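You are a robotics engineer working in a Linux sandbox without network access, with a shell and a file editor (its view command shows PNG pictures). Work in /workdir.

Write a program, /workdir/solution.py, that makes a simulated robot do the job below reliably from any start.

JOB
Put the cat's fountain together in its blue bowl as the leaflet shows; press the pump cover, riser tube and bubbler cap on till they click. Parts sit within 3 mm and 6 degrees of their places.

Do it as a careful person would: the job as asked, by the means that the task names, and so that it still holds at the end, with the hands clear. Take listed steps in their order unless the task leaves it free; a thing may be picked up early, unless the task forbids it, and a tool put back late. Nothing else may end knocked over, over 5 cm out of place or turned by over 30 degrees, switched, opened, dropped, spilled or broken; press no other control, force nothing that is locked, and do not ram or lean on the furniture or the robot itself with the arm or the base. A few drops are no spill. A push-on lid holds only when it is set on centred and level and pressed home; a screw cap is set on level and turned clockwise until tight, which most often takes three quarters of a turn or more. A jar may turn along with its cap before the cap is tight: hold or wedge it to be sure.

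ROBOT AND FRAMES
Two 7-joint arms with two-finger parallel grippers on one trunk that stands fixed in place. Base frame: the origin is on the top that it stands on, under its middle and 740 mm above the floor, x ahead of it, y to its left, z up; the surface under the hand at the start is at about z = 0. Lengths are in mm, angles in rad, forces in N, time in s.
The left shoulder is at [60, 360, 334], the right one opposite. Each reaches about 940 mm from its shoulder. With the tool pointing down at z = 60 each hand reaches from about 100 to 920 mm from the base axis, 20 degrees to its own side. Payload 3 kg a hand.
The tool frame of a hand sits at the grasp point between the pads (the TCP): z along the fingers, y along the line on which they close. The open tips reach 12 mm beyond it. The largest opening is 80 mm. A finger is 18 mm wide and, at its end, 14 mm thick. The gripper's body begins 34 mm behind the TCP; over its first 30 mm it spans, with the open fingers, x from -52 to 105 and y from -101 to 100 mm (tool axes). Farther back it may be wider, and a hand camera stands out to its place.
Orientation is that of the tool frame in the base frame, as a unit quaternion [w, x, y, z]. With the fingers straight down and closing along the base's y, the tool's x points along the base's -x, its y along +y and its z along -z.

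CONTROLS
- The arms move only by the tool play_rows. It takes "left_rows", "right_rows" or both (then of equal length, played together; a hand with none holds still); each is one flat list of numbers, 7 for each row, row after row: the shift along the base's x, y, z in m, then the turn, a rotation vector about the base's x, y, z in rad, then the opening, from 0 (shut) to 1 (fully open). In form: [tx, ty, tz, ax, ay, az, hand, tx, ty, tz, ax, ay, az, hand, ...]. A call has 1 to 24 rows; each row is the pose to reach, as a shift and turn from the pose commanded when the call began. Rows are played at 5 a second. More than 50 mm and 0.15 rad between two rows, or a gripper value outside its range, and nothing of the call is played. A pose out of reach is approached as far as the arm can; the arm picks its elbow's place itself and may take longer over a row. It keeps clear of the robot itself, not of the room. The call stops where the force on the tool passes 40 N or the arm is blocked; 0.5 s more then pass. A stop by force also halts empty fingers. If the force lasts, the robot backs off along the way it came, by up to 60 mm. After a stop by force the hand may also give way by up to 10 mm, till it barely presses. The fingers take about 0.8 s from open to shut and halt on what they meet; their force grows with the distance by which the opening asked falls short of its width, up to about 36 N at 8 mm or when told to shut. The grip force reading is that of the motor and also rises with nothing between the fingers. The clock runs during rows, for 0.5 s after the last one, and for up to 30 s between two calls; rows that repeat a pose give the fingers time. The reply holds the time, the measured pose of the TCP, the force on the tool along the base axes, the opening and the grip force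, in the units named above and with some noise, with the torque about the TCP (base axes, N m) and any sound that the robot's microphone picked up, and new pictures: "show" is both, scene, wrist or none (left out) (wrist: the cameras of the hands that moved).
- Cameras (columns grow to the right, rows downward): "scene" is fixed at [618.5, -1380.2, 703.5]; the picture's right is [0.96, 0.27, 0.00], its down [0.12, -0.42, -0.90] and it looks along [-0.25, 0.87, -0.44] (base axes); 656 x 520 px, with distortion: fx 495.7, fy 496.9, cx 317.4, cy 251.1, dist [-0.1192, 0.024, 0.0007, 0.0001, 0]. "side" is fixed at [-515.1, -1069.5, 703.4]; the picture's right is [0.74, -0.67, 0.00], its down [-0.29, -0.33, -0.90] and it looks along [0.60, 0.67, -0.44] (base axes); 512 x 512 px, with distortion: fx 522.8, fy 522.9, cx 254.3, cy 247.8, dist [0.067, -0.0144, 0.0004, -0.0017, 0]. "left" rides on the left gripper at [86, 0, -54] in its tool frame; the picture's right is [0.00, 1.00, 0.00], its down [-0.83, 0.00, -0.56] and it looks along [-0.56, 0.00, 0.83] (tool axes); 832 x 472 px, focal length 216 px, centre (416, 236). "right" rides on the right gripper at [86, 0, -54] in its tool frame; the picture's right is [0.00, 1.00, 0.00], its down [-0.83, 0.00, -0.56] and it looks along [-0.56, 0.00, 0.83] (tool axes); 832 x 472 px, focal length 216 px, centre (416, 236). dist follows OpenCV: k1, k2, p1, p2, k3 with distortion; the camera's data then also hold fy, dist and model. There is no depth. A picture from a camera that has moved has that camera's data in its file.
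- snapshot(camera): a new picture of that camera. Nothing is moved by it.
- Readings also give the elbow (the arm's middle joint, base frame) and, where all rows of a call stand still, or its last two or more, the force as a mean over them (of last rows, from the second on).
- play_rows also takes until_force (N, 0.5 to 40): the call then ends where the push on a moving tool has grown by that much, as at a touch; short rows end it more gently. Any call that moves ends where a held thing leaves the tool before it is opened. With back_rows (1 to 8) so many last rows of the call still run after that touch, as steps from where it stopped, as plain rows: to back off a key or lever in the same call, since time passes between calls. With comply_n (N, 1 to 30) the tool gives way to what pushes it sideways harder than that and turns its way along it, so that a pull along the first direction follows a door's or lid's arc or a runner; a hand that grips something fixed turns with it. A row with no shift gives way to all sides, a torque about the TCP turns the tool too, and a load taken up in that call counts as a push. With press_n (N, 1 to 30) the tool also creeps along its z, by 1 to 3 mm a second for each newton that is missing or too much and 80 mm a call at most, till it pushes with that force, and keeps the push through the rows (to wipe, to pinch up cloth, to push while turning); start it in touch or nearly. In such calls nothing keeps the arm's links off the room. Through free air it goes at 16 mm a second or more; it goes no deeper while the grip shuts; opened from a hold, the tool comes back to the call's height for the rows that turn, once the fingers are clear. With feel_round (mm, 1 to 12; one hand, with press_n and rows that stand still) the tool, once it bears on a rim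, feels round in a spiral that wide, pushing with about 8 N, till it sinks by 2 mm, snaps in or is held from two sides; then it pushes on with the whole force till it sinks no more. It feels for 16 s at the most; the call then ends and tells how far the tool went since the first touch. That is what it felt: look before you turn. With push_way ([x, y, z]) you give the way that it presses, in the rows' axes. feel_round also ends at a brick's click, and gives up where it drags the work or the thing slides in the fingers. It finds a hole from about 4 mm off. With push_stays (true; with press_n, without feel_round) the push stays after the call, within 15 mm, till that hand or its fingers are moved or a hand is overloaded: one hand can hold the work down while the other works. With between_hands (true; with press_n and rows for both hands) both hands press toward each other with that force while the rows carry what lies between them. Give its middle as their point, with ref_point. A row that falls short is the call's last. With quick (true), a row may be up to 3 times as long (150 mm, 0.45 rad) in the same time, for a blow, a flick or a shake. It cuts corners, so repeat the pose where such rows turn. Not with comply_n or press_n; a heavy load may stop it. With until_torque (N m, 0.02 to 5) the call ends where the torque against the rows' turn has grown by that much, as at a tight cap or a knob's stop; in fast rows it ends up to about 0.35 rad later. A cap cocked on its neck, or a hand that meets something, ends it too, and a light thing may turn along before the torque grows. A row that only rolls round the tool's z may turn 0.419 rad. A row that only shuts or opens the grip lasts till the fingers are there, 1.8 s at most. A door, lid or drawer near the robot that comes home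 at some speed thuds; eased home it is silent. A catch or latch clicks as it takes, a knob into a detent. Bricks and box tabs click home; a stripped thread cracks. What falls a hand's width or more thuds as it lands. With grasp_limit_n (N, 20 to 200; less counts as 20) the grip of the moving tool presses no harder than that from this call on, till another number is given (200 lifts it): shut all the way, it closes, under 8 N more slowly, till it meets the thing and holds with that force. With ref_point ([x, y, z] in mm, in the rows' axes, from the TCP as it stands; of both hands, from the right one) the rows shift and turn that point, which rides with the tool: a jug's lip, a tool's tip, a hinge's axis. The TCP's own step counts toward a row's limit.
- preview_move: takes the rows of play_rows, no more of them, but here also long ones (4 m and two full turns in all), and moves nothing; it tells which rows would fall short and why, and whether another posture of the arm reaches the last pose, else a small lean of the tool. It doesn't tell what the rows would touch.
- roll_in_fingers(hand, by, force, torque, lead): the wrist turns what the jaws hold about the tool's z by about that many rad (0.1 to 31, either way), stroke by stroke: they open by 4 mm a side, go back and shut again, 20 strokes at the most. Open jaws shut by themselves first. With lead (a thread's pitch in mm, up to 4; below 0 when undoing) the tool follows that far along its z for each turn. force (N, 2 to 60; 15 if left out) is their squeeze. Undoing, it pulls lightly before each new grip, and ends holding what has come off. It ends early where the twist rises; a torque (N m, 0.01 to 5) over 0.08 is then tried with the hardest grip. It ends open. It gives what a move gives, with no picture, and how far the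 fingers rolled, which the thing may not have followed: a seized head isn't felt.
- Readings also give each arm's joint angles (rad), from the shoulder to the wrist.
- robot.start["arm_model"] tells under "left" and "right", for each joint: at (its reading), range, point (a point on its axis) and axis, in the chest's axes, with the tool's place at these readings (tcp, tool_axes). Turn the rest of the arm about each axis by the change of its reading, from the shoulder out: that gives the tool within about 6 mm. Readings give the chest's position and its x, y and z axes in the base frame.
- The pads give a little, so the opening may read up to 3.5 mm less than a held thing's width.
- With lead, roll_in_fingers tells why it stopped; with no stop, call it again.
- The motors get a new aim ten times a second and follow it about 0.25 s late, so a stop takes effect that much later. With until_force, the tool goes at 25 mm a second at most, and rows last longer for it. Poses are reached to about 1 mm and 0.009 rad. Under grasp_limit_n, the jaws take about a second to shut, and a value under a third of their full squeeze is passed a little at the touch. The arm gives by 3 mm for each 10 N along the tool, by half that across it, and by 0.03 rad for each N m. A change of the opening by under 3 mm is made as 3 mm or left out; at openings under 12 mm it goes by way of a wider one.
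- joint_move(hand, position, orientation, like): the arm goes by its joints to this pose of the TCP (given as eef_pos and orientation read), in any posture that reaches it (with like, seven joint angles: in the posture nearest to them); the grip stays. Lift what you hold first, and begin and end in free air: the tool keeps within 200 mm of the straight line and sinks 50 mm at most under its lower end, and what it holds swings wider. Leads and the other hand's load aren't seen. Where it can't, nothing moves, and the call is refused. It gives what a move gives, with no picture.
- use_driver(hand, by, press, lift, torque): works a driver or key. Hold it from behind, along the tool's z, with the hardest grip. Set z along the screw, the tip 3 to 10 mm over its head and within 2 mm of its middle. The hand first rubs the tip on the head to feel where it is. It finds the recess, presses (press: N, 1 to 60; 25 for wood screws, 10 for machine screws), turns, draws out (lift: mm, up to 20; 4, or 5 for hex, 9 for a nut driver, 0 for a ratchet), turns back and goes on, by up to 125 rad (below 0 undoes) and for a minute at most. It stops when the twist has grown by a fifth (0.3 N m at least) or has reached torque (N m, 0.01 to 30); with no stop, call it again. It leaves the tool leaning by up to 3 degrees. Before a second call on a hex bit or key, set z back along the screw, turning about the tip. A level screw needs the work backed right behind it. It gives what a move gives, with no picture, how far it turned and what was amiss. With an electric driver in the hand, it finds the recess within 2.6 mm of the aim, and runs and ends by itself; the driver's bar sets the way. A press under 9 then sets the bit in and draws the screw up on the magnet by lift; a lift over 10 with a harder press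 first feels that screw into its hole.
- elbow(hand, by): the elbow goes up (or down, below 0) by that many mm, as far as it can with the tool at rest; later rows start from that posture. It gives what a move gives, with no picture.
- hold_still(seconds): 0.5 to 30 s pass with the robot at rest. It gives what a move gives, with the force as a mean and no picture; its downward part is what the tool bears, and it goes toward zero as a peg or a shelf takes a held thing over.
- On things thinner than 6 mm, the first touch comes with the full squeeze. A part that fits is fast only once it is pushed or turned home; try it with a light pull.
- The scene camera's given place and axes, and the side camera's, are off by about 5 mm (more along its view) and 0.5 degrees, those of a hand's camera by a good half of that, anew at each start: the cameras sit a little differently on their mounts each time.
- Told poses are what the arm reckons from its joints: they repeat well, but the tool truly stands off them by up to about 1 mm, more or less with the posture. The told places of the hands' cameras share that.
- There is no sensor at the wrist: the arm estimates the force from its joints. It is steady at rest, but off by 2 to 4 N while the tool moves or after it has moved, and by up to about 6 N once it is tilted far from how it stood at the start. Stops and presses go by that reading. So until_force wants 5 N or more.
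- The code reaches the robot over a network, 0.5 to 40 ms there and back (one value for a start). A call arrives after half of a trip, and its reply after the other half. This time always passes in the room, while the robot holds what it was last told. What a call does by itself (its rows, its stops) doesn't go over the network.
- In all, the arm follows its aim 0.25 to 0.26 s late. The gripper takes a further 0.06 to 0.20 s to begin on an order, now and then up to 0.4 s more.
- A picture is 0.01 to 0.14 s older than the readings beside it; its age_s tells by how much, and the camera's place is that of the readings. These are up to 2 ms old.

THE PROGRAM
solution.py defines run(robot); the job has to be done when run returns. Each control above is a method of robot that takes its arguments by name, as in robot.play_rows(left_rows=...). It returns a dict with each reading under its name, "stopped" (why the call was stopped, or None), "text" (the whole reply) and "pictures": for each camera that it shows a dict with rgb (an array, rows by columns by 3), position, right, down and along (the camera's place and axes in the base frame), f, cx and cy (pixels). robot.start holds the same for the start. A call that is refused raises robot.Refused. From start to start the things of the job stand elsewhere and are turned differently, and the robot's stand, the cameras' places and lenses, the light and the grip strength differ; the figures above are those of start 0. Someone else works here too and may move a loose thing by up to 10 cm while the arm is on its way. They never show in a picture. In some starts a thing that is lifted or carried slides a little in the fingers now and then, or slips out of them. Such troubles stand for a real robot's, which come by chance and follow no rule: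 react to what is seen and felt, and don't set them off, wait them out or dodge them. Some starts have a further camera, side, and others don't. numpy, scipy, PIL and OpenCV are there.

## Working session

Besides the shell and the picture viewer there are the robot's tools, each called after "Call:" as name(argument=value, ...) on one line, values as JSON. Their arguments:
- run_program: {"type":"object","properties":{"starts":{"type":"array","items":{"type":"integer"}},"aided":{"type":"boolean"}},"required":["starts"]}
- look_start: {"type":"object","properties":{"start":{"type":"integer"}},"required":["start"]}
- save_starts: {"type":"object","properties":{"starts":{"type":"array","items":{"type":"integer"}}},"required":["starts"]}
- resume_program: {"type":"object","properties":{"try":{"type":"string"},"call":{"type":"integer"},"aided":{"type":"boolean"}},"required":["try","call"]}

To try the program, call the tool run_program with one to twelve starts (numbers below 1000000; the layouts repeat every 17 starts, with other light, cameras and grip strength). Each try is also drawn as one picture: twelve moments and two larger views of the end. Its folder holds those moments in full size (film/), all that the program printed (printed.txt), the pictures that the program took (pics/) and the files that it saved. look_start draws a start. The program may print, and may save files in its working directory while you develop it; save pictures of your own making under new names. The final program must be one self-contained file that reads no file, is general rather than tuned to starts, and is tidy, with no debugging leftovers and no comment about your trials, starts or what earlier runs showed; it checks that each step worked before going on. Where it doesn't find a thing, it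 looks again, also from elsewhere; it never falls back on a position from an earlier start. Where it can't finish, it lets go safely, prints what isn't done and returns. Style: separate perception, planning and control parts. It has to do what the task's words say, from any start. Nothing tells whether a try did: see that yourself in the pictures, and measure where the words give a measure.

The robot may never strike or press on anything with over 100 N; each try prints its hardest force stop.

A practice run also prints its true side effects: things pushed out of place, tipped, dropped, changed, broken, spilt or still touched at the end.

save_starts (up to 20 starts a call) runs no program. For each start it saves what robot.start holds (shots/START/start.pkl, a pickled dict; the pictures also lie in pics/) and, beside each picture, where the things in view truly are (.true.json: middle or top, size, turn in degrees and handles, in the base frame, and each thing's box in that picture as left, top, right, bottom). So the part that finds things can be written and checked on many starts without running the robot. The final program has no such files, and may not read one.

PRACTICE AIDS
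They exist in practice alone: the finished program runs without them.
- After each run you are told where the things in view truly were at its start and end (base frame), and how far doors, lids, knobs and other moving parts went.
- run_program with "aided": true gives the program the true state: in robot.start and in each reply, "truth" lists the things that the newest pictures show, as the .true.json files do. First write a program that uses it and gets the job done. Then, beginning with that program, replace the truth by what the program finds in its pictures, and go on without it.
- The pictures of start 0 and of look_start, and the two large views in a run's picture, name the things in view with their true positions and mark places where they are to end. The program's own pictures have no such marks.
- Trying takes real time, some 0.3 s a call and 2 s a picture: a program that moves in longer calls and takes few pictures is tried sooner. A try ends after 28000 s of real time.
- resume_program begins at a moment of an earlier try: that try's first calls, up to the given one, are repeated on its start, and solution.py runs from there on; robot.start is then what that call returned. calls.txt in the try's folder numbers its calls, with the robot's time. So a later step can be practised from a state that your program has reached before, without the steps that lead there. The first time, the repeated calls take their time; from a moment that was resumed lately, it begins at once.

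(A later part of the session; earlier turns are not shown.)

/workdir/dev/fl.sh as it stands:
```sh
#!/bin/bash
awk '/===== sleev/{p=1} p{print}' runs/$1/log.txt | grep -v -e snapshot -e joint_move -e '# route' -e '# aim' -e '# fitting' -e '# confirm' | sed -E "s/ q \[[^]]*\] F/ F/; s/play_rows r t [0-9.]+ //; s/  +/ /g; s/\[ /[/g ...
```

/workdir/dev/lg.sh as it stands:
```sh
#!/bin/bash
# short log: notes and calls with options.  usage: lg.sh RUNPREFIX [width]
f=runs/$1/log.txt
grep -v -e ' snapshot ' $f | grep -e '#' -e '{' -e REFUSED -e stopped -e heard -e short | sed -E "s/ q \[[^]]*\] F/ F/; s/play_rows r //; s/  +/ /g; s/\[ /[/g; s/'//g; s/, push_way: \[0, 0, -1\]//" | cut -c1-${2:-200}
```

Call:
run_program(starts=[403,404,405,406,407,408,409,410,411,412,413,414])

```text
start 403: the program ran to its end; ended at 543 s after 354 calls; force stops 0; side effects: none; picture: runs/038_start403/film.png
truly, at the start (base frame, mm): fountain bowl middle [312.0, -346.0, 30.0], turned -89.0 degrees; pump motor middle [179.0, -295.0, 11.0], turned -69.0 degrees; impeller middle [197.0, -480.0, 18.0], turned -86.0 degrees; foam sleeve middle [225.0, -563.0, 13.0], turned -90.0 degrees; filter holder middle [375.0, -560.0, 11.0], turned -65.0 degrees; charcoal cartridge middle [143.0, -654.0, 8.0], turned -121.0 degrees; charcoal cartridge middle [175.0, -751.0, 8.0], turned -65.0 degrees; drinking disc middle [367.0, -126.0, 11.0], turned -91.0 degrees; spout cup middle [136.0, -82.0, 14.0], turned -105.0 degrees; pump cover middle [175.0, -227.0, 15.0], turned -98.0 degrees; riser tube middle [168.0, -581.0, 35.0], turned -80.0 degrees; bubbler cap middle [390.0, -725.0, 8.0], turned -87.0 degrees; fountain leaflet middle [604.0, -400.0, 133.0], turned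 -90.0 degrees
truly, at the end (base frame, mm): fountain bowl middle [312.0, -342.0, 30.0], turned -85.0 degrees; pump motor middle [312.0, -343.0, 17.0], turned -85.0 degrees; impeller middle [312.0, -343.0, 25.0], turned 2.0 degrees; foam sleeve middle [311.0, -343.0, 19.0], turned -148.0 degrees; filter holder middle [312.0, -342.0, 47.0], turned 90.0 degrees; charcoal cartridge middle [312.0, -287.0, 47.0], turned -131.0 degrees; charcoal cartridge middle [312.0, -397.0, 47.0], turned 65.0 degrees; drinking disc middle [313.0, -342.0, 65.0], turned -152.0 degrees; spout cup middle [313.0, -343.0, 90.0], turned -164.0 degrees; pump cover middle [312.0, -343.0, 39.0], turned -114.0 degrees; riser tube middle [312.0, -343.0, 78.0], turned -5.0 degrees; bubbler cap middle [312.0, -343.0, 113.0], turned 78.0 degrees; yellow t-shirt middle [416.0, 261.0, 2.0], its own corners (two of the hem, then the upper outer ends) [[166.0, 398.0, 2.0], [207.0, 67.0, 2.0], [561.0, 24.0, 3.0], [499.0, 525.0, 3.0]], the middle of its top edge [617.0, 285.0, 2.0], 100% lying open; impeller stand middle [197.0, -480.0, 6.0], turned -86.0 degrees; fountain leaflet middle [604.0, -400.0, 133.0], turned -90.0 degrees; white clothespin middle [235.0, 15.0, 8.0], turned 14.0 degrees
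filter holder: it has shifted too far in the fingers
filter holder: the arm finds no way
filter holder: the arm finds no way
filter holder: the arm finds no way
The fountain is assembled.
real 796 s, robot 543 s

start 404: the program ran to its end; ended at 418 s after 290 calls; force stops 0; side effects: none; picture: runs/038_start404/film.png
truly, at the start (base frame, mm): fountain bowl middle [314.0, -348.0, 30.0], turned -89.0 degrees; pump motor middle [143.0, -249.0, 11.0], turned -121.0 degrees; impeller middle [221.0, -487.0, 18.0], turned -81.0 degrees; foam sleeve middle [225.0, -563.0, 13.0], turned -90.0 degrees; filter holder middle [375.0, -560.0, 11.0], turned -65.0 degrees; charcoal cartridge middle [146.0, -512.0, 8.0], turned -84.0 degrees; charcoal cartridge middle [183.0, -635.0, 8.0], turned -106.0 degrees; drinking disc middle [392.0, -137.0, 11.0], turned -100.0 degrees; spout cup middle [114.0, -116.0, 14.0], turned -102.0 degrees; pump cover middle [226.0, -116.0, 15.0], turned -88.0 degrees; riser tube middle [188.0, -726.0, 35.0], turned -110.0 degrees; bubbler cap middle [281.0, -782.0, 8.0], turned -96.0 degrees; fountain leaflet middle [604.0, -400.0, 133.0], turned -90.0 degrees; impeller stand middle [221.0, -487.0, 6.0], turned -81.0 degrees
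truly, at the end (base frame, mm): fountain bowl middle [314.0, -348.0, 30.0], turned -89.0 degrees; pump motor middle [314.0, -348.0, 17.0], turned -129.0 degrees; impeller middle [315.0, -348.0, 25.0], turned 15.0 degrees; foam sleeve middle [314.0, -348.0, 19.0], turned -42.0 degrees; filter holder middle [314.0, -347.0, 47.0], turned -91.0 degrees; charcoal cartridge middle [315.0, -292.0, 47.0], turned 131.0 degrees; charcoal cartridge middle [313.0, -402.0, 47.0], turned -53.0 degrees; drinking disc middle [314.0, -348.0, 65.0], turned -145.0 degrees; spout cup middle [314.0, -349.0, 90.0], turned -178.0 degrees; pump cover middle [314.0, -348.0, 39.0], turned -148.0 degrees; riser tube middle [314.0, -348.0, 78.0], turned 174.0 degrees; bubbler cap middle [314.0, -348.0, 113.0], turned 84.0 degrees; yellow t-shirt middle [416.0, 261.0, 2.0], its own corners (two of the hem, then the upper outer ends) [[166.0, 398.0, 2.0], [207.0, 67.0, 2.0], [561.0, 24.0, 3.0], [499.0, 525.0, 3.0]], the middle of its top edge [617.0, 285.0, 2.0], 100% lying open; impeller stand middle [221.0, -487.0, 6.0], turned -81.0 degrees; fountain leaflet middle [604.0, -400.0, 133.0], turned -90.0 degrees; white clothespin middle [235.0, 15.0, 8.0], turned 14.0 degrees
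The fountain is assembled.
real 618 s, robot 418 s

start 405: the program ran to its end; ended at 521 s after 356 calls; force stops 0; side effects: none; picture: runs/038_start405/film.png
truly, at the start (base frame, mm): fountain bowl middle [310.0, -350.0, 30.0], turned -90.0 degrees; pump motor middle [154.0, -266.0, 11.0], turned -105.0 degrees; impeller middle [152.0, -415.0, 18.0], turned -96.0 degrees; foam sleeve middle [203.0, -546.0, 13.0], turned -100.0 degrees; filter holder middle [375.0, -560.0, 11.0], turned -65.0 degrees; charcoal cartridge middle [194.0, -631.0, 8.0], turned -87.0 degrees; charcoal cartridge middle [105.0, -701.0, 8.0], turned -107.0 degrees; drinking disc middle [378.0, -125.0, 11.0], turned -83.0 degrees; spout cup middle [111.0, -103.0, 14.0], turned -91.0 degrees; pump cover middle [207.0, -198.0, 15.0], turned -56.0 degrees; riser tube middle [212.0, -701.0, 35.0], turned -109.0 degrees; bubbler cap middle [222.0, -764.0, 8.0], turned -108.0 degrees; fountain leaflet middle [604.0, -403.0, 133.0], turned -90.0 degrees; impeller stand middle [152.0, -415.0, 6.0], turned -96.0 degrees
truly, at the end (base frame, mm): fountain bowl middle [311.0, -349.0, 30.0], turned -88.0 degrees; pump motor middle [311.0, -350.0, 17.0], turned 152.0 degrees; impeller middle [311.0, -350.0, 25.0], turned 18.0 degrees; foam sleeve middle [310.0, -349.0, 19.0], turned -55.0 degrees; filter holder middle [311.0, -349.0, 47.0], turned 90.0 degrees; charcoal cartridge middle [311.0, -404.0, 47.0], turned -32.0 degrees; charcoal cartridge middle [311.0, -294.0, 47.0], turned -103.0 degrees; drinking disc middle [311.0, -349.0, 65.0], turned -143.0 degrees; spout cup middle [312.0, -350.0, 90.0], turned -16.0 degrees; riser tube middle [311.0,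 -350.0, 78.0], turned 176.0 degrees; bubbler cap middle [311.0, -350.0, 113.0], turned 87.0 degrees; yellow t-shirt middle [416.0, 261.0, 2.0], its own corners (two of the hem, then the upper outer ends) [[166.0, 398.0, 2.0], [207.0, 67.0, 2.0], [561.0, 24.0, 3.0], [499.0, 525.0, 3.0]], the middle of its top edge [617.0, 285.0, 2.0], 100% lying open; fountain leaflet middle [604.0, -403.0, 133.0], turned -90.0 degrees; impeller stand middle [152.0, -415.0, 6.0], turned -96.0 degrees; white clothespin middle [235.0, 15.0, 8.0], turned 14.0 degrees; folded blue t-shirt middle [448.0, 672.0, 31.0], turned -89.0 degrees
The fountain is assembled.
real 752 s, robot 520 s

start 406: the program ran to its end; ended at 455 s after 294 calls; force stops 0; side effects: none; picture: runs/038_start406/film.png
truly, at the start (base frame, mm): fountain bowl middle [330.0, -345.0, 30.0], turned -89.0 degrees; pump motor middle [193.0, -241.0, 11.0], turned -95.0 degrees; impeller middle [195.0, -394.0, 18.0], turned -81.0 degrees; foam sleeve middle [225.0, -563.0, 13.0], turned -90.0 degrees; filter holder middle [375.0, -560.0, 11.0], turned -65.0 degrees; charcoal cartridge middle [151.0, -511.0, 8.0], turned -59.0 degrees; charcoal cartridge middle [348.0, -735.0, 8.0], turned -107.0 degrees; drinking disc middle [383.0, -136.0, 11.0], turned -88.0 degrees; spout cup middle [185.0, -61.0, 14.0], turned -80.0 degrees; pump cover middle [215.0, -186.0, 15.0], turned -79.0 degrees; riser tube middle [216.0, -632.0, 35.0], turned -102.0 degrees; bubbler cap middle [237.0, -708.0, 8.0], turned -109.0 degrees; fountain leaflet middle [606.0, -379.0, 133.0], turned -90.0 degrees
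truly, at the end (base frame, mm): fountain bowl middle [332.0, -344.0, 30.0], turned -89.0 degrees; impeller middle [333.0, -344.0, 25.0], turned -39.0 degrees; foam sleeve middle [332.0, -344.0, 19.0], turned -30.0 degrees; filter holder middle [332.0, -344.0, 47.0], turned -90.0 degrees; charcoal cartridge middle [332.0, -400.0, 47.0], turned -48.0 degrees; charcoal cartridge middle [331.0, -289.0, 47.0], turned -147.0 degrees; drinking disc middle [332.0, -345.0, 65.0], turned -88.0 degrees; spout cup middle [332.0, -345.0, 90.0], turned -110.0 degrees; riser tube middle [332.0, -344.0, 78.0], turned -72.0 degrees; bubbler cap middle [332.0, -344.0, 113.0], turned -154.0 degrees; yellow t-shirt middle [416.0, 261.0, 2.0], its own corners (two of the hem, then the upper outer ends) [[166.0, 398.0, 2.0], [207.0, 67.0, 2.0], [561.0, 24.0, 3.0], [499.0, 525.0, 3.0]], the middle of its top edge [617.0, 285.0, 2.0], 100% lying open; white clothespin middle [235.0, 15.0, 8.0], turned 14.0 degrees; impeller stand middle [195.0, -394.0, 6.0], turned -81.0 degrees; folded blue t-shirt middle [448.0, 672.0, 31.0], turned -89.0 degrees; folded green t-shirt middle [446.0, 675.0, 10.0], turned -91.0 degrees
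The fountain is assembled.
real 673 s, robot 455 s

start 407: the program ran to its end; ended at 643 s after 444 calls; force stops 0; side effects: none; picture: runs/038_start407/film.png
truly, at the start (base frame, mm): fountain bowl middle [310.0, -350.0, 30.0], turned -90.0 degrees; pump motor middle [167.0, -311.0, 11.0], turned -119.0 degrees; impeller middle [152.0, -414.0, 18.0], turned -108.0 degrees; foam sleeve middle [225.0, -563.0, 13.0], turned -90.0 degrees; filter holder middle [375.0, -560.0, 11.0], turned -65.0 degrees; charcoal cartridge middle [155.0, -561.0, 8.0], turned -111.0 degrees; charcoal cartridge middle [166.0, -668.0, 8.0], turned -111.0 degrees; drinking disc middle [375.0, -140.0, 11.0], turned -91.0 degrees; spout cup middle [147.0, -149.0, 14.0], turned -73.0 degrees; pump cover middle [253.0, -128.0, 15.0], turned -90.0 degrees; riser tube middle [229.0, -669.0, 35.0], turned -112.0 degrees; bubbler cap middle [358.0, -793.0, 8.0], turned -118.0 degrees; fountain leaflet middle [604.0, -400.0, 133.0], turned -90.0 degrees; white clothespin middle [235.0, 15.0, 8.0], turned 14.0 degrees; yellow t-shirt middle [416.0, 261.0, 2.0], its own corners (two of the hem, then the upper outer ends) [[166.0, 398.0, 2.0], [207.0, 67.0, 2.0], [561.0, 24.0, 3.0], [499.0, 525.0, 3.0]], the middle of its top edge [617.0, 285.0, 2.0], 100% lying open
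truly, at the end (base frame, mm): fountain bowl middle [324.0, -361.0, 30.0], turned -78.0 degrees; pump motor middle [325.0, -360.0, 17.0], turned 105.0 degrees; impeller middle [325.0, -361.0, 25.0], turned -25.0 degrees; foam sleeve middle [325.0, -361.0, 19.0], turned -71.0 degrees; filter holder middle [324.0, -361.0, 47.0], turned -89.0 degrees; charcoal cartridge middle [325.0, -416.0, 47.0], turned -76.0 degrees; charcoal cartridge middle [323.0, -306.0, 47.0], turned -105.0 degrees; drinking disc middle [324.0, -360.0, 65.0], turned -106.0 degrees; spout cup middle [324.0, -361.0, 90.0], turned -134.0 degrees; pump cover middle [325.0, -360.0, 39.0], turned -133.0 degrees; riser tube middle [325.0, -360.0, 78.0], turned -172.0 degrees; bubbler cap middle [325.0, -360.0, 113.0], turned -178.0 degrees; yellow t-shirt middle [416.0, 261.0, 2.0], its own corners (two of the hem, then the upper outer ends) [[166.0, 398.0, 2.0], [207.0, 67.0, 2.0], [561.0, 24.0, 3.0], [499.0, 525.0, 3.0]], the middle of its top edge [617.0, 285.0, 2.0], 100% lying open; fountain leaflet middle [604.0, -400.0, 133.0], turned -90.0 degrees; impeller stand middle [152.0, -414.0, 6.0], turned -108.0 degrees; white clothespin middle [235.0, 15.0, 8.0], turned 14.0 degrees
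The fountain is assembled.
real 893 s, robot 643 s

start 408: the program ran to its end; ended at 423 s after 277 calls; force stops 0; side effects: none; picture: runs/038_start408/film.png
truly, at the start (base frame, mm): fountain bowl middle [295.0, -346.0, 30.0], turned -91.0 degrees; pump motor middle [240.0, -209.0, 11.0], turned -78.0 degrees; impeller middle [137.0, -472.0, 18.0], turned -126.0 degrees; foam sleeve middle [225.0, -563.0, 13.0], turned -90.0 degrees; filter holder middle [375.0, -560.0, 11.0], turned -65.0 degrees; charcoal cartridge middle [109.0, -635.0, 8.0], turned -129.0 degrees; charcoal cartridge middle [209.0, -671.0, 8.0], turned -80.0 degrees; drinking disc middle [393.0, -149.0, 11.0], turned -91.0 degrees; spout cup middle [235.0, -74.0, 14.0], turned -115.0 degrees; pump cover middle [119.0, -163.0, 15.0], turned -65.0 degrees; riser tube middle [167.0, -575.0, 35.0], turned -64.0 degrees; bubbler cap middle [191.0, -785.0, 8.0], turned -108.0 degrees; impeller stand middle [137.0, -472.0, 6.0], turned -126.0 degrees; fountain leaflet middle [605.0, -379.0, 133.0], turned -90.0 degrees
truly, at the end (base frame, mm): fountain bowl middle [295.0, -346.0, 30.0], turned -91.0 degrees; pump motor middle [295.0, -346.0, 17.0], turned -1.0 degrees; impeller middle [296.0, -346.0, 25.0], turned -15.0 degrees; foam sleeve middle [295.0, -346.0, 19.0], turned -45.0 degrees; filter holder middle [295.0, -347.0, 47.0], turned -90.0 degrees; charcoal cartridge middle [295.0, -401.0, 47.0], turned -9.0 degrees; charcoal cartridge middle [295.0, -291.0, 47.0], turned -75.0 degrees; drinking disc middle [295.0, -346.0, 65.0], turned -91.0 degrees; spout cup middle [296.0, -346.0, 90.0], turned 79.0 degrees; pump cover middle [295.0, -346.0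, 39.0], turned -141.0 degrees; riser tube middle [295.0, -346.0, 78.0], turned -5.0 degrees; bubbler cap middle [295.0, -346.0, 113.0], turned -154.0 degrees; yellow t-shirt middle [416.0, 261.0, 2.0], its own corners (two of the hem, then the upper outer ends) [[166.0, 398.0, 2.0], [207.0, 67.0, 2.0], [561.0, 24.0, 3.0], [499.0, 525.0, 3.0]], the middle of its top edge [617.0, 285.0, 2.0], 100% lying open; impeller stand middle [137.0, -472.0, 6.0], turned -126.0 degrees; white clothespin middle [235.0, 15.0, 8.0], turned 14.0 degrees; fountain leaflet middle [605.0, -379.0, 133.0], turned -90.0 degrees
The fountain is assembled.
real 630 s, robot 423 s

start 409: the program ran to its end; ended at 530 s after 358 calls; force stops 0; side effects: none; picture: runs/038_start409/film.png
truly, at the start (base frame, mm): fountain bowl middle [310.0, -350.0, 30.0], turned -90.0 degrees; pump motor middle [173.0, -330.0, 11.0], turned -95.0 degrees; impeller middle [144.0, -457.0, 18.0], turned -72.0 degrees; foam sleeve middle [221.0, -539.0, 13.0], turned -94.0 degrees; filter holder middle [375.0, -560.0, 11.0], turned -65.0 degrees; charcoal cartridge middle [168.0, -647.0, 8.0], turned -88.0 degrees; charcoal cartridge middle [219.0, -732.0, 8.0], turned -55.0 degrees; drinking disc middle [381.0, -145.0, 11.0], turned -98.0 degrees; spout cup middle [97.0, -115.0, 14.0], turned -128.0 degrees; pump cover middle [101.0, -193.0, 15.0], turned -116.0 degrees; riser tube middle [161.0, -573.0, 35.0], turned -73.0 degrees; bubbler cap middle [402.0, -719.0, 8.0], turned -67.0 degrees; fountain leaflet middle [604.0, -400.0, 133.0], turned -90.0 degrees; white clothespin middle [235.0, 15.0, 8.0], turned 14.0 degrees
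truly, at the end (base frame, mm): fountain bowl middle [309.0, -350.0, 30.0], turned -91.0 degrees; impeller middle [310.0, -350.0, 25.0], turned -32.0 degrees; foam sleeve middle [308.0, -351.0, 19.0], turned -122.0 degrees; filter holder middle [309.0, -351.0, 47.0], turned -91.0 degrees; charcoal cartridge middle [309.0, -406.0, 47.0], turned 7.0 degrees; charcoal cartridge middle [309.0, -296.0, 47.0], turned -66.0 degrees; drinking disc middle [309.0, -350.0, 65.0], turned -98.0 degrees; spout cup middle [309.0, -350.0, 90.0], turned -8.0 degrees; pump cover middle [309.0, -350.0, 39.0], turned -147.0 degrees; riser tube middle [309.0, -350.0, 78.0], turned -42.0 degrees; bubbler cap middle [309.0, -350.0, 113.0], turned -127.0 degrees; yellow t-shirt middle [416.0, 261.0, 2.0], its own corners (two of the hem, then the upper outer ends) [[166.0, 398.0, 2.0], [207.0, 67.0, 2.0], [561.0, 24.0, 3.0], [499.0, 525.0, 3.0]], the middle of its top edge [617.0, 285.0, 2.0], 100% lying open; impeller stand middle [144.0, -457.0, 6.0], turned -72.0 degrees; fountain leaflet middle [604.0, -400.0, 133.0], turned -90.0 degrees; white clothespin middle [235.0, 15.0, 8.0], turned 14.0 degrees; folded blue t-shirt middle [448.0, 672.0, 31.0], turned -89.0 degrees
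The fountain is assembled.
real 736 s, robot 530 s

start 410: the program ran to its end; ended at 487 s after 317 calls; force stops 0; side effects: none; picture: runs/038_start410/film.png
truly, at the start (base frame, mm): fountain bowl middle [315.0, -393.0, 30.0], turned -88.0 degrees; pump motor middle [181.0, -273.0, 11.0], turned -121.0 degrees; impeller middle [155.0, -458.0, 18.0], turned -99.0 degrees; foam sleeve middle [184.0, -546.0, 13.0], turned -89.0 degrees; filter holder middle [375.0, -610.0, 11.0], turned -65.0 degrees; charcoal cartridge middle [134.0, -624.0, 8.0], turned -85.0 degrees; charcoal cartridge middle [216.0, -806.0, 8.0], turned -73.0 degrees; drinking disc middle [396.0, -162.0, 11.0], turned -95.0 degrees; spout cup middle [254.0, -111.0, 14.0], turned -111.0 degrees; pump cover middle [250.0, -196.0, 15.0], turned -86.0 degrees; riser tube middle [232.0, -709.0, 35.0], turned -71.0 degrees; bubbler cap middle [186.0, -713.0, 8.0], turned -102.0 degrees; yellow t-shirt middle [416.0, 211.0, 2.0], its own corners (two of the hem, then the upper outer ends) [[166.0, 348.0, 2.0], [207.0, 17.0, 2.0], [561.0, -26.0, 3.0], [499.0, 475.0, 3.0]], the middle of its top edge [617.0, 235.0, 2.0], 100% lying open; white clothespin middle [235.0, -35.0, 8.0], turned 14.0 degrees; fountain leaflet middle [604.0, -450.0, 133.0], turned -90.0 degrees
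truly, at the end (base frame, mm): fountain bowl middle [315.0, -394.0, 30.0], turned -88.0 degrees; pump motor middle [315.0, -394.0, 17.0], turned -123.0 degrees; impeller middle [315.0, -394.0, 25.0], turned -30.0 degrees; foam sleeve middle [315.0, -394.0, 19.0], turned -19.0 degrees; filter holder middle [314.0, -393.0, 47.0], turned -89.0 degrees; charcoal cartridge middle [313.0, -338.0, 47.0], turned -64.0 degrees; charcoal cartridge middle [315.0, -448.0, 47.0], turned 42.0 degrees; drinking disc middle [314.0, -394.0, 65.0], turned -95.0 degrees; spout cup middle [314.0, -394.0, 90.0], turned 175.0 degrees; pump cover middle [315.0, -394.0, 39.0], turned -161.0 degrees; riser tube middle [315.0, -394.0, 78.0], turned -177.0 degrees; bubbler cap middle [315.0, -394.0, 113.0], turned -146.0 degrees; yellow t-shirt middle [416.0, 211.0, 2.0], its own corners (two of the hem, then the upper outer ends) [[166.0, 348.0, 2.0], [207.0, 17.0, 2.0], [561.0, -26.0, 3.0], [499.0, 475.0, 3.0]], the middle of its top edge [617.0, 235.0, 2.0], 100% lying open; fountain leaflet middle [604.0, -450.0, 133.0], turned -90.0 degrees; impeller stand middle [156.0, -459.0, 6.0], turned -99.0 degrees; folded blue t-shirt middle [448.0, 622.0, 31.0], turned -89.0 degrees
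The fountain is assembled.
real 700 s, robot 487 s

start 411: the program ran to its end; ended at 495 s after 329 calls; force stops 0; side effects: none; picture: runs/038_start411/film.png
truly, at the start (base frame, mm): fountain bowl middle [283.0, -348.0, 30.0], turned -91.0 degrees; pump motor middle [142.0, -267.0, 11.0], turned -112.0 degrees; impeller middle [147.0, -453.0, 18.0], turned -83.0 degrees; foam sleeve middle [225.0, -563.0, 13.0], turned -90.0 degrees; filter holder middle [375.0, -560.0, 11.0], turned -65.0 degrees; charcoal cartridge middle [154.0, -559.0, 8.0], turned -70.0 degrees; charcoal cartridge middle [204.0, -673.0, 8.0], turned -73.0 degrees; drinking disc middle [397.0, -120.0, 11.0], turned -97.0 degrees; spout cup middle [138.0, -138.0, 14.0], turned -116.0 degrees; pump cover middle [265.0, -123.0, 15.0], turned -103.0 degrees; riser tube middle [330.0, -722.0, 35.0], turned -93.0 degrees; bubbler cap middle [217.0, -738.0, 8.0], turned -74.0 degrees; impeller stand middle [147.0, -453.0, 6.0], turned -83.0 degrees; fountain leaflet middle [603.0, -408.0, 133.0], turned -90.0 degrees; white clothespin middle [235.0, 15.0, 8.0], turned 14.0 degrees; yellow t-shirt middle [416.0, 261.0, 2.0], its own corners (two of the hem, then the upper outer ends) [[166.0, 398.0, 2.0], [207.0, 67.0, 2.0], [561.0, 24.0, 3.0], [499.0, 525.0, 3.0]], the middle of its top edge [617.0, 285.0, 2.0], 100% lying open
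truly, at the end (base frame, mm): fountain bowl middle [334.0, -363.0, 30.0], turned -91.0 degrees; impeller middle [334.0, -364.0, 25.0], turned 90.0 degrees; foam sleeve middle [333.0, -364.0, 19.0], turned -33.0 degrees; filter holder middle [334.0, -363.0, 47.0], turned -90.0 degrees; charcoal cartridge middle [333.0, -418.0, 47.0], turned -35.0 degrees; charcoal cartridge middle [334.0, -307.0, 47.0], turned -67.0 degrees; drinking disc middle [333.0, -363.0, 65.0], turned -111.0 degrees; spout cup middle [333.0, -364.0, 90.0], turned 139.0 degrees; pump cover middle [334.0, -364.0, 39.0], turned -163.0 degrees; riser tube middle [333.0, -363.0, 78.0], turned 161.0 degrees; bubbler cap middle [333.0, -363.0, 113.0], turned -134.0 degrees; yellow t-shirt middle [416.0, 261.0, 2.0], its own corners (two of the hem, then the upper outer ends) [[166.0, 398.0, 2.0], [207.0, 67.0, 2.0], [561.0, 24.0, 3.0], [499.0, 525.0, 3.0]], the middle of its top edge [617.0, 285.0, 2.0], 100% lying open; impeller stand middle [147.0, -453.0, 6.0], turned -83.0 degrees; fountain leaflet middle [603.0, -408.0, 133.0], turned -90.0 degrees; folded blue t-shirt middle [448.0, 672.0, 31.0], turned -89.0 degrees; folded green t-shirt middle [446.0, 675.0, 10.0], turned -91.0 degrees
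pump motor: the bowl is not where it was seen
The fountain is assembled.
real 724 s, robot 495 s

start 412: the program ran to its end; ended at 548 s after 364 calls; force stops 0; side effects: none; picture: runs/038_start412/film.png
truly, at the start (base frame, mm): fountain bowl middle [310.0, -350.0, 30.0], turned -90.0 degrees; pump motor middle [269.0, -221.0, 11.0], turned -97.0 degrees; impeller middle [143.0, -429.0, 18.0], turned -124.0 degrees; foam sleeve middle [222.0, -570.0, 13.0], turned -95.0 degrees; filter holder middle [375.0, -560.0, 11.0], turned -65.0 degrees; charcoal cartridge middle [149.0, -549.0, 8.0], turned -73.0 degrees; charcoal cartridge middle [148.0, -724.0, 8.0], turned -120.0 degrees; drinking disc middle [392.0, -137.0, 11.0], turned -86.0 degrees; spout cup middle [220.0, -71.0, 14.0], turned -93.0 degrees; pump cover middle [233.0, -164.0, 15.0], turned -102.0 degrees; riser tube middle [328.0, -719.0, 35.0], turned -89.0 degrees; bubbler cap middle [303.0, -775.0, 8.0], turned -75.0 degrees; yellow t-shirt middle [416.0, 261.0, 2.0], its own corners (two of the hem, then the upper outer ends) [[166.0, 398.0, 2.0], [207.0, 67.0, 2.0], [561.0, 24.0, 3.0], [499.0, 525.0, 3.0]], the middle of its top edge [617.0, 285.0, 2.0], 100% lying open; fountain leaflet middle [604.0, -414.0, 133.0], turned -90.0 degrees
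truly, at the end (base frame, mm): fountain bowl middle [310.0, -350.0, 30.0], turned -88.0 degrees; pump motor middle [311.0, -350.0, 17.0], turned 172.0 degrees; impeller middle [310.0, -350.0, 25.0], turned -144.0 degrees; foam sleeve middle [310.0, -350.0, 19.0], turned -51.0 degrees; filter holder middle [310.0, -350.0, 47.0], turned 90.0 degrees; charcoal cartridge middle [310.0, -405.0, 47.0], turned -48.0 degrees; charcoal cartridge middle [310.0, -294.0, 47.0], turned -116.0 degrees; drinking disc middle [311.0, -351.0, 65.0], turned -132.0 degrees; spout cup middle [311.0, -351.0, 90.0], turned -75.0 degrees; pump cover middle [311.0, -350.0, 39.0], turned -177.0 degrees; riser tube middle [311.0, -350.0, 78.0], turned -178.0 degrees; bubbler cap middle [311.0, -350.0, 113.0], turned 120.0 degrees; yellow t-shirt middle [416.0, 261.0, 2.0], its own corners (two of the hem, then the upper outer ends) [[166.0, 398.0, 2.0], [207.0, 67.0, 2.0], [561.0, 24.0, 3.0], [499.0, 525.0, 3.0]], the middle of its top edge [617.0, 285.0, 2.0], 100% lying open; fountain leaflet middle [604.0, -414.0, 133.0], turned -90.0 degrees; impeller stand middle [144.0, -429.0, 6.0], turned -124.0 degrees; folded blue t-shirt middle [448.0, 672.0, 31.0], turned -89.0 degrees
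filter holder: the bowl is not where it was seen
filter holder: the arm finds no way
filter holder: the arm finds no way
filter holder: the arm finds no way
spout cup: it slipped out of the fingers
The fountain is assembled.
real 823 s, robot 548 s

start 413: the program ran to its end; ended at 467 s after 310 calls; force stops 0; side effects: none; picture: runs/038_start413/film.png
truly, at the start (base frame, mm): fountain bowl middle [310.0, -350.0, 30.0], turned -90.0 degrees; pump motor middle [180.0, -285.0, 11.0], turned -86.0 degrees; impeller middle [154.0, -489.0, 18.0], turned -73.0 degrees; foam sleeve middle [195.0, -562.0, 13.0], turned -85.0 degrees; filter holder middle [375.0, -560.0, 11.0], turned -65.0 degrees; charcoal cartridge middle [218.0, -635.0, 8.0], turned -81.0 degrees; charcoal cartridge middle [192.0, -708.0, 8.0], turned -84.0 degrees; drinking disc middle [370.0, -134.0, 11.0], turned -92.0 degrees; spout cup middle [106.0, -156.0, 14.0], turned -111.0 degrees; pump cover middle [228.0, -172.0, 15.0], turned -71.0 degrees; riser tube middle [429.0, -715.0, 35.0], turned -114.0 degrees; bubbler cap middle [388.0, -757.0, 8.0], turned -81.0 degrees; fountain leaflet middle [603.0, -378.0, 133.0], turned -90.0 degrees; impeller stand middle [154.0, -489.0, 6.0], turned -73.0 degrees
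truly, at the end (base frame, mm): fountain bowl middle [309.0, -350.0, 30.0], turned -90.0 degrees; pump motor middle [309.0, -349.0, 17.0], turned -103.0 degrees; impeller middle [310.0, -350.0, 25.0], turned -32.0 degrees; foam sleeve middle [308.0, -349.0, 19.0], turned -28.0 degrees; filter holder middle [309.0, -350.0, 47.0], turned -90.0 degrees; charcoal cartridge middle [309.0, -405.0, 47.0], turned 14.0 degrees; charcoal cartridge middle [309.0, -295.0, 47.0], turned -79.0 degrees; drinking disc middle [309.0, -349.0, 65.0], turned -92.0 degrees; spout cup middle [309.0, -350.0, 90.0], turned 160.0 degrees; pump cover middle [309.0, -349.0, 39.0], turned -175.0 degrees; riser tube middle [309.0, -349.0, 78.0], turned 154.0 degrees; bubbler cap middle [309.0, -349.0, 113.0], turned -156.0 degrees; yellow t-shirt middle [416.0, 261.0, 2.0], its own corners (two of the hem, then the upper outer ends) [[166.0, 398.0, 2.0], [207.0, 67.0, 2.0], [561.0, 24.0, 3.0], [499.0, 525.0, 3.0]], the middle of its top edge [617.0, 285.0, 2.0], 100% lying open; impeller stand middle [154.0, -489.0, 6.0], turned -73.0 degrees; white clothespin middle [235.0, 15.0, 8.0], turned 14.0 degrees; fountain leaflet middle [603.0, -378.0, 133.0], turned -90.0 degrees
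The fountain is assembled.
real 667 s, robot 467 s

start 414: the program ran to its end; ended at 454 s after 304 calls; force stops 0; side effects: none; picture: runs/038_start414/film.png
truly, at the start (base frame, mm): fountain bowl middle [311.0, -349.0, 30.0], turned -90.0 degrees; pump motor middle [268.0, -153.0, 11.0], turned -87.0 degrees; impeller middle [167.0, -494.0, 18.0], turned -110.0 degrees; foam sleeve middle [213.0, -579.0, 13.0], turned -87.0 degrees; filter holder middle [375.0, -560.0, 11.0], turned -65.0 degrees; charcoal cartridge middle [129.0, -559.0, 8.0], turned -75.0 degrees; charcoal cartridge middle [177.0, -726.0, 8.0], turned -99.0 degrees; drinking disc middle [394.0, -135.0, 11.0], turned -94.0 degrees; spout cup middle [141.0, -66.0, 14.0], turned -77.0 degrees; pump cover middle [151.0, -191.0, 15.0], turned -125.0 degrees; riser tube middle [402.0, -712.0, 35.0], turned -120.0 degrees; bubbler cap middle [205.0, -779.0, 8.0], turned -102.0 degrees; fountain leaflet middle [607.0, -278.0, 133.0], turned -90.0 degrees; white clothespin middle [235.0, 15.0, 8.0], turned 14.0 degrees; yellow t-shirt middle [416.0, 261.0, 2.0], its own corners (two of the hem, then the upper outer ends) [[166.0, 398.0, 2.0], [207.0, 67.0, 2.0], [561.0, 24.0, 3.0], [499.0, 525.0, 3.0]], the middle of its top edge [617.0, 285.0, 2.0], 100% lying open
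truly, at the end (base frame, mm): fountain bowl middle [311.0, -349.0, 30.0], turned -90.0 degrees; pump motor middle [311.0, -349.0, 17.0], turned -131.0 degrees; impeller middle [312.0, -348.0, 25.0], turned -15.0 degrees; foam sleeve middle [310.0, -349.0, 19.0], turned -38.0 degrees; filter holder middle [311.0, -348.0, 47.0], turned -90.0 degrees; charcoal cartridge middle [310.0, -403.0, 47.0], turned -51.0 degrees; charcoal cartridge middle [311.0, -293.0, 47.0], turned -101.0 degrees; drinking disc middle [311.0, -349.0, 65.0], turned -154.0 degrees; spout cup middle [311.0, -349.0, 90.0], turned -137.0 degrees; riser tube middle [311.0, -349.0, 78.0], turned 135.0 degrees; bubbler cap middle [311.0, -349.0, 113.0], turned 93.0 degrees; yellow t-shirt middle [416.0, 261.0, 2.0], its own corners (two of the hem, then the upper outer ends) [[166.0, 398.0, 2.0], [207.0, 67.0, 2.0], [561.0, 24.0, 3.0], [499.0, 525.0, 3.0]], the middle of its top edge [617.0, 285.0, 2.0], 100% lying open; impeller stand middle [167.0, -494.0, 6.0], turned -110.0 degrees; folded blue t-shirt middle [448.0, 672.0, 31.0], turned -89.0 degrees; folded green t-shirt middle [446.0, 675.0, 10.0], turned -91.0 degrees
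filter holder: the bowl is not where it was seen
filter holder: the arm finds no way
filter holder: the arm finds no way
The fountain is assembled.
real 727 s, robot 454 s
```

```bash
cd /workdir; for s in 403 412 414; do echo "== $s"; awk '/===== holde/{p=1} /===== cartr/{p=0} p' runs/038_start$s/log.txt | sed -E "s/ F \[[^]]*\]//; s/play_rows r //; s/  +/ /g; s/\[ /[/g; s/'//g" | cut -c1-210 | head -48; done
```

```text
== 403
 # fitting ===== holde [375.2 -559.4 -0. ] tilt0.0 s0.82 lean -47 h -140 15 roll 0 put [313. -343. 36.] q [-1.38 0.36 0.54 2.64 1.33 0.66 0.31] [-1.36 -0.07 1.79 2.62 0.17 1.33 0.02]
183 t 276.5 [314.3, -343.3, 132.5] q [-1.24, 0.22, 1.46, 2.66, 2.68, -0.5, 0.36] w 54.0 0.0 
 # route 3 False
184 joint_move r t 278.3 [555.4, -247.6, 283.3] q [-1.01, 0.29, 1.36, 2.06, 2.73, -0.5, -0.25] w 54.0 0.0 
185 joint_move r t 280.4 [421.8, -655.8, 121.8] q [-1.3, 0.19, 0.63, 2.53, 1.81, 0.28, 0.3] w 54.0 0.0 
186 joint_move r t 281.8 [375.3, -559.0, 47.9] q [-1.36, 0.35, 0.53, 2.64, 1.33, 0.67, 0.31] w 54.0 0.1 
187 snapshot s187_fetch_holder
 # confirm holde [375. -560.6 -0.2] tilt0.0 s0.72 
188 t 284.8 [374.5, -560.7, 25.8] q [-1.35, 0.44, 0.51, 2.61, 1.36, 0.62, 0.24] w 54.0 0.1 {until_force: 10} 
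189 t 286.2 [374.6, -561.0, 25.7] q [-1.35, 0.44, 0.51, 2.61, 1.36, 0.62, 0.24] w 40.4 23.7 {grasp_limit_n: 40} 
190 t 287.6 [375.6, -560.6, 48.2] q [-1.35, 0.35, 0.52, 2.64, 1.32, 0.68, 0.32] w 40.4 24.4 
 # route 3 True
191 joint_move r t 289.4 [367.4, -450.1, 146.7] q [-1.56, 0.03, 0.96, 2.64, 0.64, 1.16, 0.43] w 40.4 24.4 
192 joint_move r t 291.1 [314.5, -293.9, 172.5] q [-1.28, -0.26, 1.44, 2.59, 0.34, 1.46, -0.08] w 40.4 23.4 
193 joint_move r t 292.4 [285.2, -237.4, 147.8] q [-1.29, -0.1, 1.72, 2.62, 0.19, 1.34, -0.0] w 40.4 24.2 
194 snapshot s194_aim_holder
 # watch_held holde in grip [-1.05 -0.93 -0.3 ] [0.3 0.04] s0.67 0.66
 # aim [313.6 -343.4 35.4] | bowl [313.6 -343.4 -0.6] tilt0.0 s0.56; bowl [313.6 -343.4 -0.6] tilt0.0 s0.56
195 t 300.5 [314.3, -342.5, 93.1] q [-1.02, 0.39, 1.08, 2.61, -0.42, 1.25, 0.23] w 40.4 23.9 {until_force: 10} 
196 snapshot s196_aim_holder
 # watch_held holde in grip [-1.14 -0.9 0.05] [0.37 0.06] s0.68 0.68
 # aim [311.8 -343.8 36.1] | bowl [311.8 -343.8 0.1] tilt0.0 s0.66; bowl [311.6 -343.7 -0.1] tilt0.0 s0.65 3s
197 t 302.1 [312.4, -342.1, 88.7] q [-1.0, 0.4, 1.06, 2.61, -0.44, 1.24, 0.26] w 40.4 24.0 
198 t 305.5 [314.7, -342.4, 71.3] q [-0.96, 0.46, 0.99, 2.59, -0.49, 1.21, 0.29] w 40.4 23.7 {until_force: 15} stopped in row 15 (right hand): the force on the tool changed by as much as was asked; the 
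199 t 306.9 [312.2, -342.4, 93.3] q [-1.01, 0.37, 1.07, 2.61, -0.41, 1.24, 0.23] w 40.4 24.2 
200 snapshot s200_aim_holder
 # watch_held holde in grip [-2.9 -0.4 0.37] [6.71 -0.47] s0.67 0.66
 # aim [311.3 -343.8 36.3] | bowl [311.3 -343.8 0.3] tilt0.0 s0.49; bowl [311.3 -343.8 0.3] tilt0.0 s0.49
 # !!!!! TROUBLE it has shifted too far in the fingers | last: bowl [311.3 -343.8 0.3] tilt0.0 s0.49; bowl [311.3 -343.8 0.3] tilt0.0 s0.49
201 t 308.9 [312.1, -342.6, 109.9] q [-1.06, 0.3, 1.14, 2.62, -0.35, 1.27, 0.17] w 40.4 24.4 {until_force: 15} 
 # route None True
 # route None True
 # route None True
 # route None True
 # route None True
 # route None False
 # route None False
 # route None False
 # route None False
 # route None False
 # !!!!! TROUBLE the arm finds no way | last: bowl [311.3 -343.8 0.3] tilt0.0 s0.49; bowl [311.3 -343.8 0.3] tilt0.0 s0.49
202 t 314.7 [312.1, -342.8, 120.2] q [-1.09, 0.24, 1.19, 2.62, -0.3, 1.28, 0.13] w 40.4 23.8 {until_force: 15} 
 # route None True
 # route None True
 # route None True
 # route None True
 # route None True
 # route None False
== 412
 # fitting ===== holde [375.5 -560.8 -0. ] tilt0.0 s0.78 lean -47 h -140 15 roll 0 put [310. -351. 36.] q [-1.36 0.35 0.52 2.64 1.34 0.67 0.31] [-0.98 -0.01 1.39 2.64 0.12 1.32 0.06]
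164 t 236.6 [310.4, -349.8, 130.0] q [-1.25, 0.23, 1.42, 2.66, 2.69, -0.51, 1.11] w 53.8 0.0 
 # route 2 False
165 joint_move r t 238.4 [493.3, -541.4, 139.3] q [-1.29, 0.26, 0.99, 2.45, 2.1, -0.0, 0.64] w 53.8 0.0 
166 joint_move r t 240.1 [375.4, -560.3, 47.8] q [-1.32, 0.35, 0.48, 2.64, 1.35, 0.68, 0.31] w 53.8 0.0 
167 snapshot s167_fetch_holder
 # confirm holde [374.6 -561.1 -0.3] tilt0.0 s0.73 
168 t 242.9 [375.1, -561.5, 25.3] q [-1.31, 0.43, 0.47, 2.6, 1.37, 0.65, 0.25] w 53.8 0.1 {until_force: 10} 
169 t 244.5 [375.1, -561.5, 25.4] q [-1.31, 0.43, 0.47, 2.6, 1.37, 0.65, 0.25] w 40.2 29.5 {grasp_limit_n: 40} 
170 t 245.9 [374.1, -561.0, 48.0] q [-1.31, 0.34, 0.47, 2.64, 1.35, 0.69, 0.31] w 40.2 30.4 
 # route 3 True
171 joint_move r t 247.5 [391.0, -554.0, 127.5] q [-1.25, 0.18, 0.44, 2.52, 0.77, 1.04, 0.52] w 40.2 30.2 
172 joint_move r t 249.6 [295.2, -286.9, 164.6] q [-1.06, -0.22, 1.18, 2.68, 0.43, 1.4, 0.04] w 40.2 30.1 
173 joint_move r t 250.8 [281.9, -244.5, 146.9] q [-0.98, 0.02, 1.39, 2.64, 0.09, 1.32, 0.08] w 40.2 29.8 
174 snapshot s174_aim_holder
 # watch_held holde in grip [-1.4 -0.88 -3.38] [0.11 0.12] s0.50 0.62
 # aim [310.1 -351.3 36.5] | bowl [310.1 -351.3 0.5] tilt0.0 s0.51; bowl [310.1 -351.5 0.4] tilt0.0 s0.51 3s
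175 t 258.9 [310.7, -350.6, 98.8] q [-1.02, 0.32, 1.07, 2.63, -0.38, 1.24, 0.18] w 40.2 29.7 {until_force: 10} 
176 snapshot s176_aim_holder
 # watch_held holde in grip [-1.2 -0.61 -3.79] [0.12 -0.01] s0.66 0.66
 # !!!!! TROUBLE the bowl is not where it was seen | last: bowl [308.3 -352.7 -0. ] tilt0.0 s0.26; bowl [307.6 -352.9 -0. ] tilt0.0 s0.30
177 t 260.8 [310.5, -350.2, 109.6] q [-1.05, 0.26, 1.12, 2.63, -0.33, 1.25, 0.13] w 40.2 30.2 {until_force: 15} 
 # route None True
 # route None True
 # route None True
 # route None True
 # route None True
 # route None False
 # route None False
 # route None False
 # route None False
 # route None False
 # !!!!! TROUBLE the arm finds no way | last: bowl [308.3 -352.7 -0. ] tilt0.0 s0.26; bowl [307.6 -352.9 -0. ] tilt0.0 s0.30
178 t 267.5 [310.5, -350.2, 119.4] q [-1.11, 0.22, 1.18, 2.64, -0.29, 1.27, 0.1] w 40.2 30.0 {until_force: 15} 
 # route None True
 # route None True
 # route None True
 # route None True
 # route None True
 # route None False
 # route None False
 # route None False
 # route None False
 # route None False
 # !!!!! TROUBLE the arm finds no way | last: bowl [308.3 -352.7 -0. ] tilt0.0 s0.26; bowl [307.6 -352.9 -0. ] tilt0.0 s0.30
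179 t 275.0 [310.5, -350.2, 129.1] q [-1.14, 0.15, 1.23, 2.64, -0.23, 1.28, 0.05] w 40.2 30.0 {until_force: 15} 
 # route None True
 # route None True
== 414
 # fitting ===== holde [374.4 -558.6 -0. ] tilt0.0 s0.81 lean -47 h -20 -45 roll 0 put [310. -348. 36.] q [-1.01 0.58 0.48 2.19 -0.36 1.3 0.13] [-2.31 -0.14 2.31 2.52 0.66 1.28 0.31]
128 t 176.6 [312.0, -348.7, 130.6] q [-1.23, 0.22, 1.43, 2.66, 2.67, -0.51, 0.62] w 53.9 0.1 
 # route 3 False
129 joint_move r t 177.6 [390.6, -369.4, 143.9] q [-1.22, 0.2, 1.36, 2.56, 2.57, -0.42, 0.62] w 53.9 0.0 
130 joint_move r t 179.5 [489.8, -383.6, 149.3] q [-0.98, 0.06, 1.11, 2.64, 1.72, 0.0, 0.64] w 53.9 0.0 
131 joint_move r t 181.3 [470.6, -324.3, 143.2] q [-0.78, -0.06, 0.89, 2.72, 0.87, 0.41, 0.65] w 53.9 0.1 
132 joint_move r t 183.2 [359.8, -360.0, 134.1] q [-0.66, -0.2, 0.75, 2.81, 0.04, 0.83, 0.66] w 53.9 0.1 
133 joint_move r t 185.9 [374.1, -558.8, 48.5] q [-0.96, 0.56, 0.44, 2.19, -0.34, 1.29, 0.11] w 53.9 0.1 
134 snapshot s134_fetch_holder
 # confirm holde [374.8 -558.6 -0.3] tilt0.0 s0.70 
135 t 188.8 [375.3, -558.2, 25.6] q [-0.94, 0.63, 0.42, 2.17, -0.36, 1.26, 0.13] w 53.9 0.0 {until_force: 10} 
136 t 190.4 [375.4, -558.2, 25.6] q [-0.94, 0.62, 0.42, 2.17, -0.36, 1.26, 0.13] w 40.3 32.3 {grasp_limit_n: 40} 
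137 t 191.7 [374.5, -558.6, 48.3] q [-0.95, 0.57, 0.43, 2.18, -0.34, 1.3, 0.11] w 40.3 31.6 
 # route 1 True
138 joint_move r t 193.9 [446.6, -407.0, 208.0] q [-1.58, 0.18, 1.32, 2.35, 0.19, 1.3, 0.18] w 40.3 32.4 
139 joint_move REFUSED it found no way there; nothing moved [-2.31 -0.14 2.31 2.52 0.66 1.28 0.31]
140 joint_move r t 195.3 [431.6, -332.6, 206.2] q [-1.85, 0.09, 1.73, 2.44, 0.38, 1.27, 0.3] w 40.3 32.0 
141 joint_move r t 196.7 [387.6, -270.5, 147.9] q [-2.18, -0.16, 2.19, 2.52, 0.68, 1.3, 0.3] w 40.3 32.1 
142 snapshot s142_aim_holder
 # watch_held holde in grip [-0.39 0.65 -0.34] [0.18 0.14] s0.64 0.64
 # aim [309.8 -347.7 35.4] | bowl [309.8 -347.7 -0.6] tilt0.0 s0.66; bowl [309.9 -347.6 -0.4] tilt0.0 s0.64
143 t 204.8 [309.7, -348.3, 93.4] q [-2.27, -0.24, 2.1, 2.7, 0.65, 1.19, 0.02] w 40.3 32.1 {until_force: 10} 
144 snapshot s144_aim_holder
 # watch_held holde in grip [-0.41 0.13 -0.72] [0.21 0.2 ] s0.63 0.63
 # aim [306.3 -346.7 34.4] | bowl [309.4 -347.5 -0.1] tilt0.0 s0.26; bowl [306.3 -346.7 -1.6] tilt0.0 s0.58
145 t 206.3 [306.5, -347.4, 87.8] q [-2.27, -0.25, 2.12, 2.71, 0.67, 1.18, 0.01] w 40.3 31.7 
146 t 209.3 [309.5, -348.5, 75.1] q [-2.3, -0.34, 2.16, 2.69, 0.74, 1.19, -0.04] w 40.3 31.4 {until_force: 15} stopped in row 13 (right hand): the force on the tool changed by as much as was asked; the 
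147 t 210.6 [309.5, -348.7, 94.1] q [-2.24, -0.23, 2.08, 2.71, 0.65, 1.19, 0.03] w 40.3 32.1 
148 snapshot s148_aim_holder
 # watch_held holde in grip [-0.65 0.31 -1.63] [1.42 0.56] s0.42 0.44
 # !!!!! TROUBLE the bowl is not where it was seen | last: bowl [304.9 -347.1 0. ] tilt0.0 s0.14; bowl [300.8 -342.2 0.1] tilt0.0 s0.14
149 t 212.7 [309.5, -348.6, 110.1] q [-2.19, -0.13, 2.0, 2.73, 0.56, 1.18, 0.11] w 40.3 31.4 {until_force: 15} 
 # route None True
 # route None True
 # route None True
 # route None True
 # route None True
 # route None False
 # route None False
 # route None False
 # route None False
 # route None False
 # !!!!! TROUBLE the arm finds no way | last: bowl [304.9 -347.1 0. ] tilt0.0 s0.14; bowl [300.8 -342.2 0.1] tilt0.0 s0.14
150 t 222.6 [309.4, -348.9, 120.2] q [-2.17, -0.04, 1.95, 2.74, 0.48, 1.18, 0.19] w 40.3 32.1 {until_force: 15} 
 # route None True
 # route None True
 # route None True
 # route None True
```

```bash
cd /workdir && bash dev/lg.sh 038_start411 230 | head -50
```

```text
 # route 1 False
 # route 1 False
 # route 1 False
 # route 1 False
 # route 1 False
 # route 1 False
 # route 2 False
 # route 1 False
 # route 1 False
 # route 1 False
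 # calibrate [-16.29 7.51 -4.32 -0.08 13.23 -20.94] bowl [294.5 -356.6 0. ] tilt0.0 s0.14
 # !!!!! TROUBLE the bowl is not where it was seen | last: bowl [295.4 -360.5 -8.1] tilt0.3 s0.14; bowl [295.6 -340.5 -8.2] tilt0.2 s0.14
 # route 1 False
 # route 2 False
 # route 1 False
 # route 1 False
 # route 1 False
 # route 1 False
 # route 2 False
 # route 1 False
 # route 1 False
 # route 1 False
 # calibrate [0.87 0.09 0.66 0.33 0.23 -0.23] bowl [333.7 -362.7 0. ] tilt0.0 s0.64
 # inventory holde [374.8 -559. 0. ] tilt0.0 s0.78; disc [397.1 -118.5 0. ] tilt0.0 s0.79; cup [138. -137.5 0. ] tilt0.0 s0.89; tube [329.5 -721. 0. ] tilt0.0 s0.82; cap [217.8 -735.9 -0. ] tilt0.0 s0.81; sleev [225.6 -562. -0. ] 
 # fitting ===== motor [142.3 -266.5 -0. ] tilt0.0 s0.69 None
 # route 2 False
 # confirm motor [142.4 -266.1 -0. ] tilt0.0 s0.51 
 # staging lean -55 h 49 75 roll 0 put [184. -249. 0.] q [-0.88 -0.34 1.87 2.85 0.33 1.22 -0.3 ] [-0.93 -0.36 2.07 2.84 0.08 1.08 -0.37]
 # route 2 False
54 t 84.2 [142.4, -266.1, 27.0] F [-1.7, -0.9, 5.4] w 44.0 0.0 {until_force: 10} 
55 t 85.4 [142.4, -266.1, 27.1] F [-1.8, -0.8, 5.8] w 30.2 38.3 {grasp_limit_n: 40} 
 # route 1 True
 # watch_held motor in grip [0.33 0.47 0.34] [0.18 -0.03] s0.67 0.68
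59 t 90.9 [184.1, -249.5, 37.0] F [-0.2, 0.0, 4.0] w 30.2 38.5 {until_force: 10} 
60 t 92.7 [184.4, -249.1, 27.4] F [-0.1, -1.1, 6.5] w 30.2 37.5 {until_force: 6} 
 # fitting ===== motor [184.1 -248.7 0. ] tilt0.0 s1.00 lean 0 h -165 -165 roll 0 put [334. -363. 6.] q [0.8 0.18 0.17 2.91 2.66 -0.06 1.18] [-0.63 0.26 0.75 2.6 2.67 -0.39 0.28]
 # route 2 False
 # confirm motor [184.1 -249. -0.1] tilt0.0 s0.86 
69 t 105.4 [183.2, -248.5, 22.1] F [-0.6, -0.7, 0.3] w 44.2 0.1 {until_force: 10} 
70 t 106.6 [183.2, -248.5, 22.1] F [-0.5, -0.6, 0.4] w 30.2 38.1 {grasp_limit_n: 40} 
 # route 3 True
 # watch_held motor in grip [-0.16 -0.98 -0.1 ] [-0.21 0.37] s0.72 0.72
 # aim [333.4 -362.5 5.9] | bowl [333.4 -362.5 -0.1] tilt0.0 s0.68; bowl [333.4 -362.5 -0.1] tilt0.0 s0.68
76 t 115.5 [333.8, -363.3, 42.1] F [-0.8, 1.3, 2.7] w 30.2 37.9 {until_force: 10} 
 # watch_held motor in grip [-0.44 -0.76 0.02] [-0.05 -0.23] s0.59 0.59
 # aim [333.8 -362.5 6.1] | bowl [333.8 -362.5 0.1] tilt0.0 s0.63; bowl [333.8 -362.5 0.1] tilt0.0 s0.63
79 t 118.7 [333.7, -363.2, 28.1] F [-0.8, 1.7, 6.3] w 30.2 37.3 {until_force: 15} 
 # check_seated motor [334.3 -362.3 6.3] tilt0.5 s0.62; motor [334.3 -362.3 6.3] tilt0.5 s0.62 
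 # fitting ===== impel [147.5 -452. 4. ] tilt0.0 s0.66 None
 # route 3 False
```

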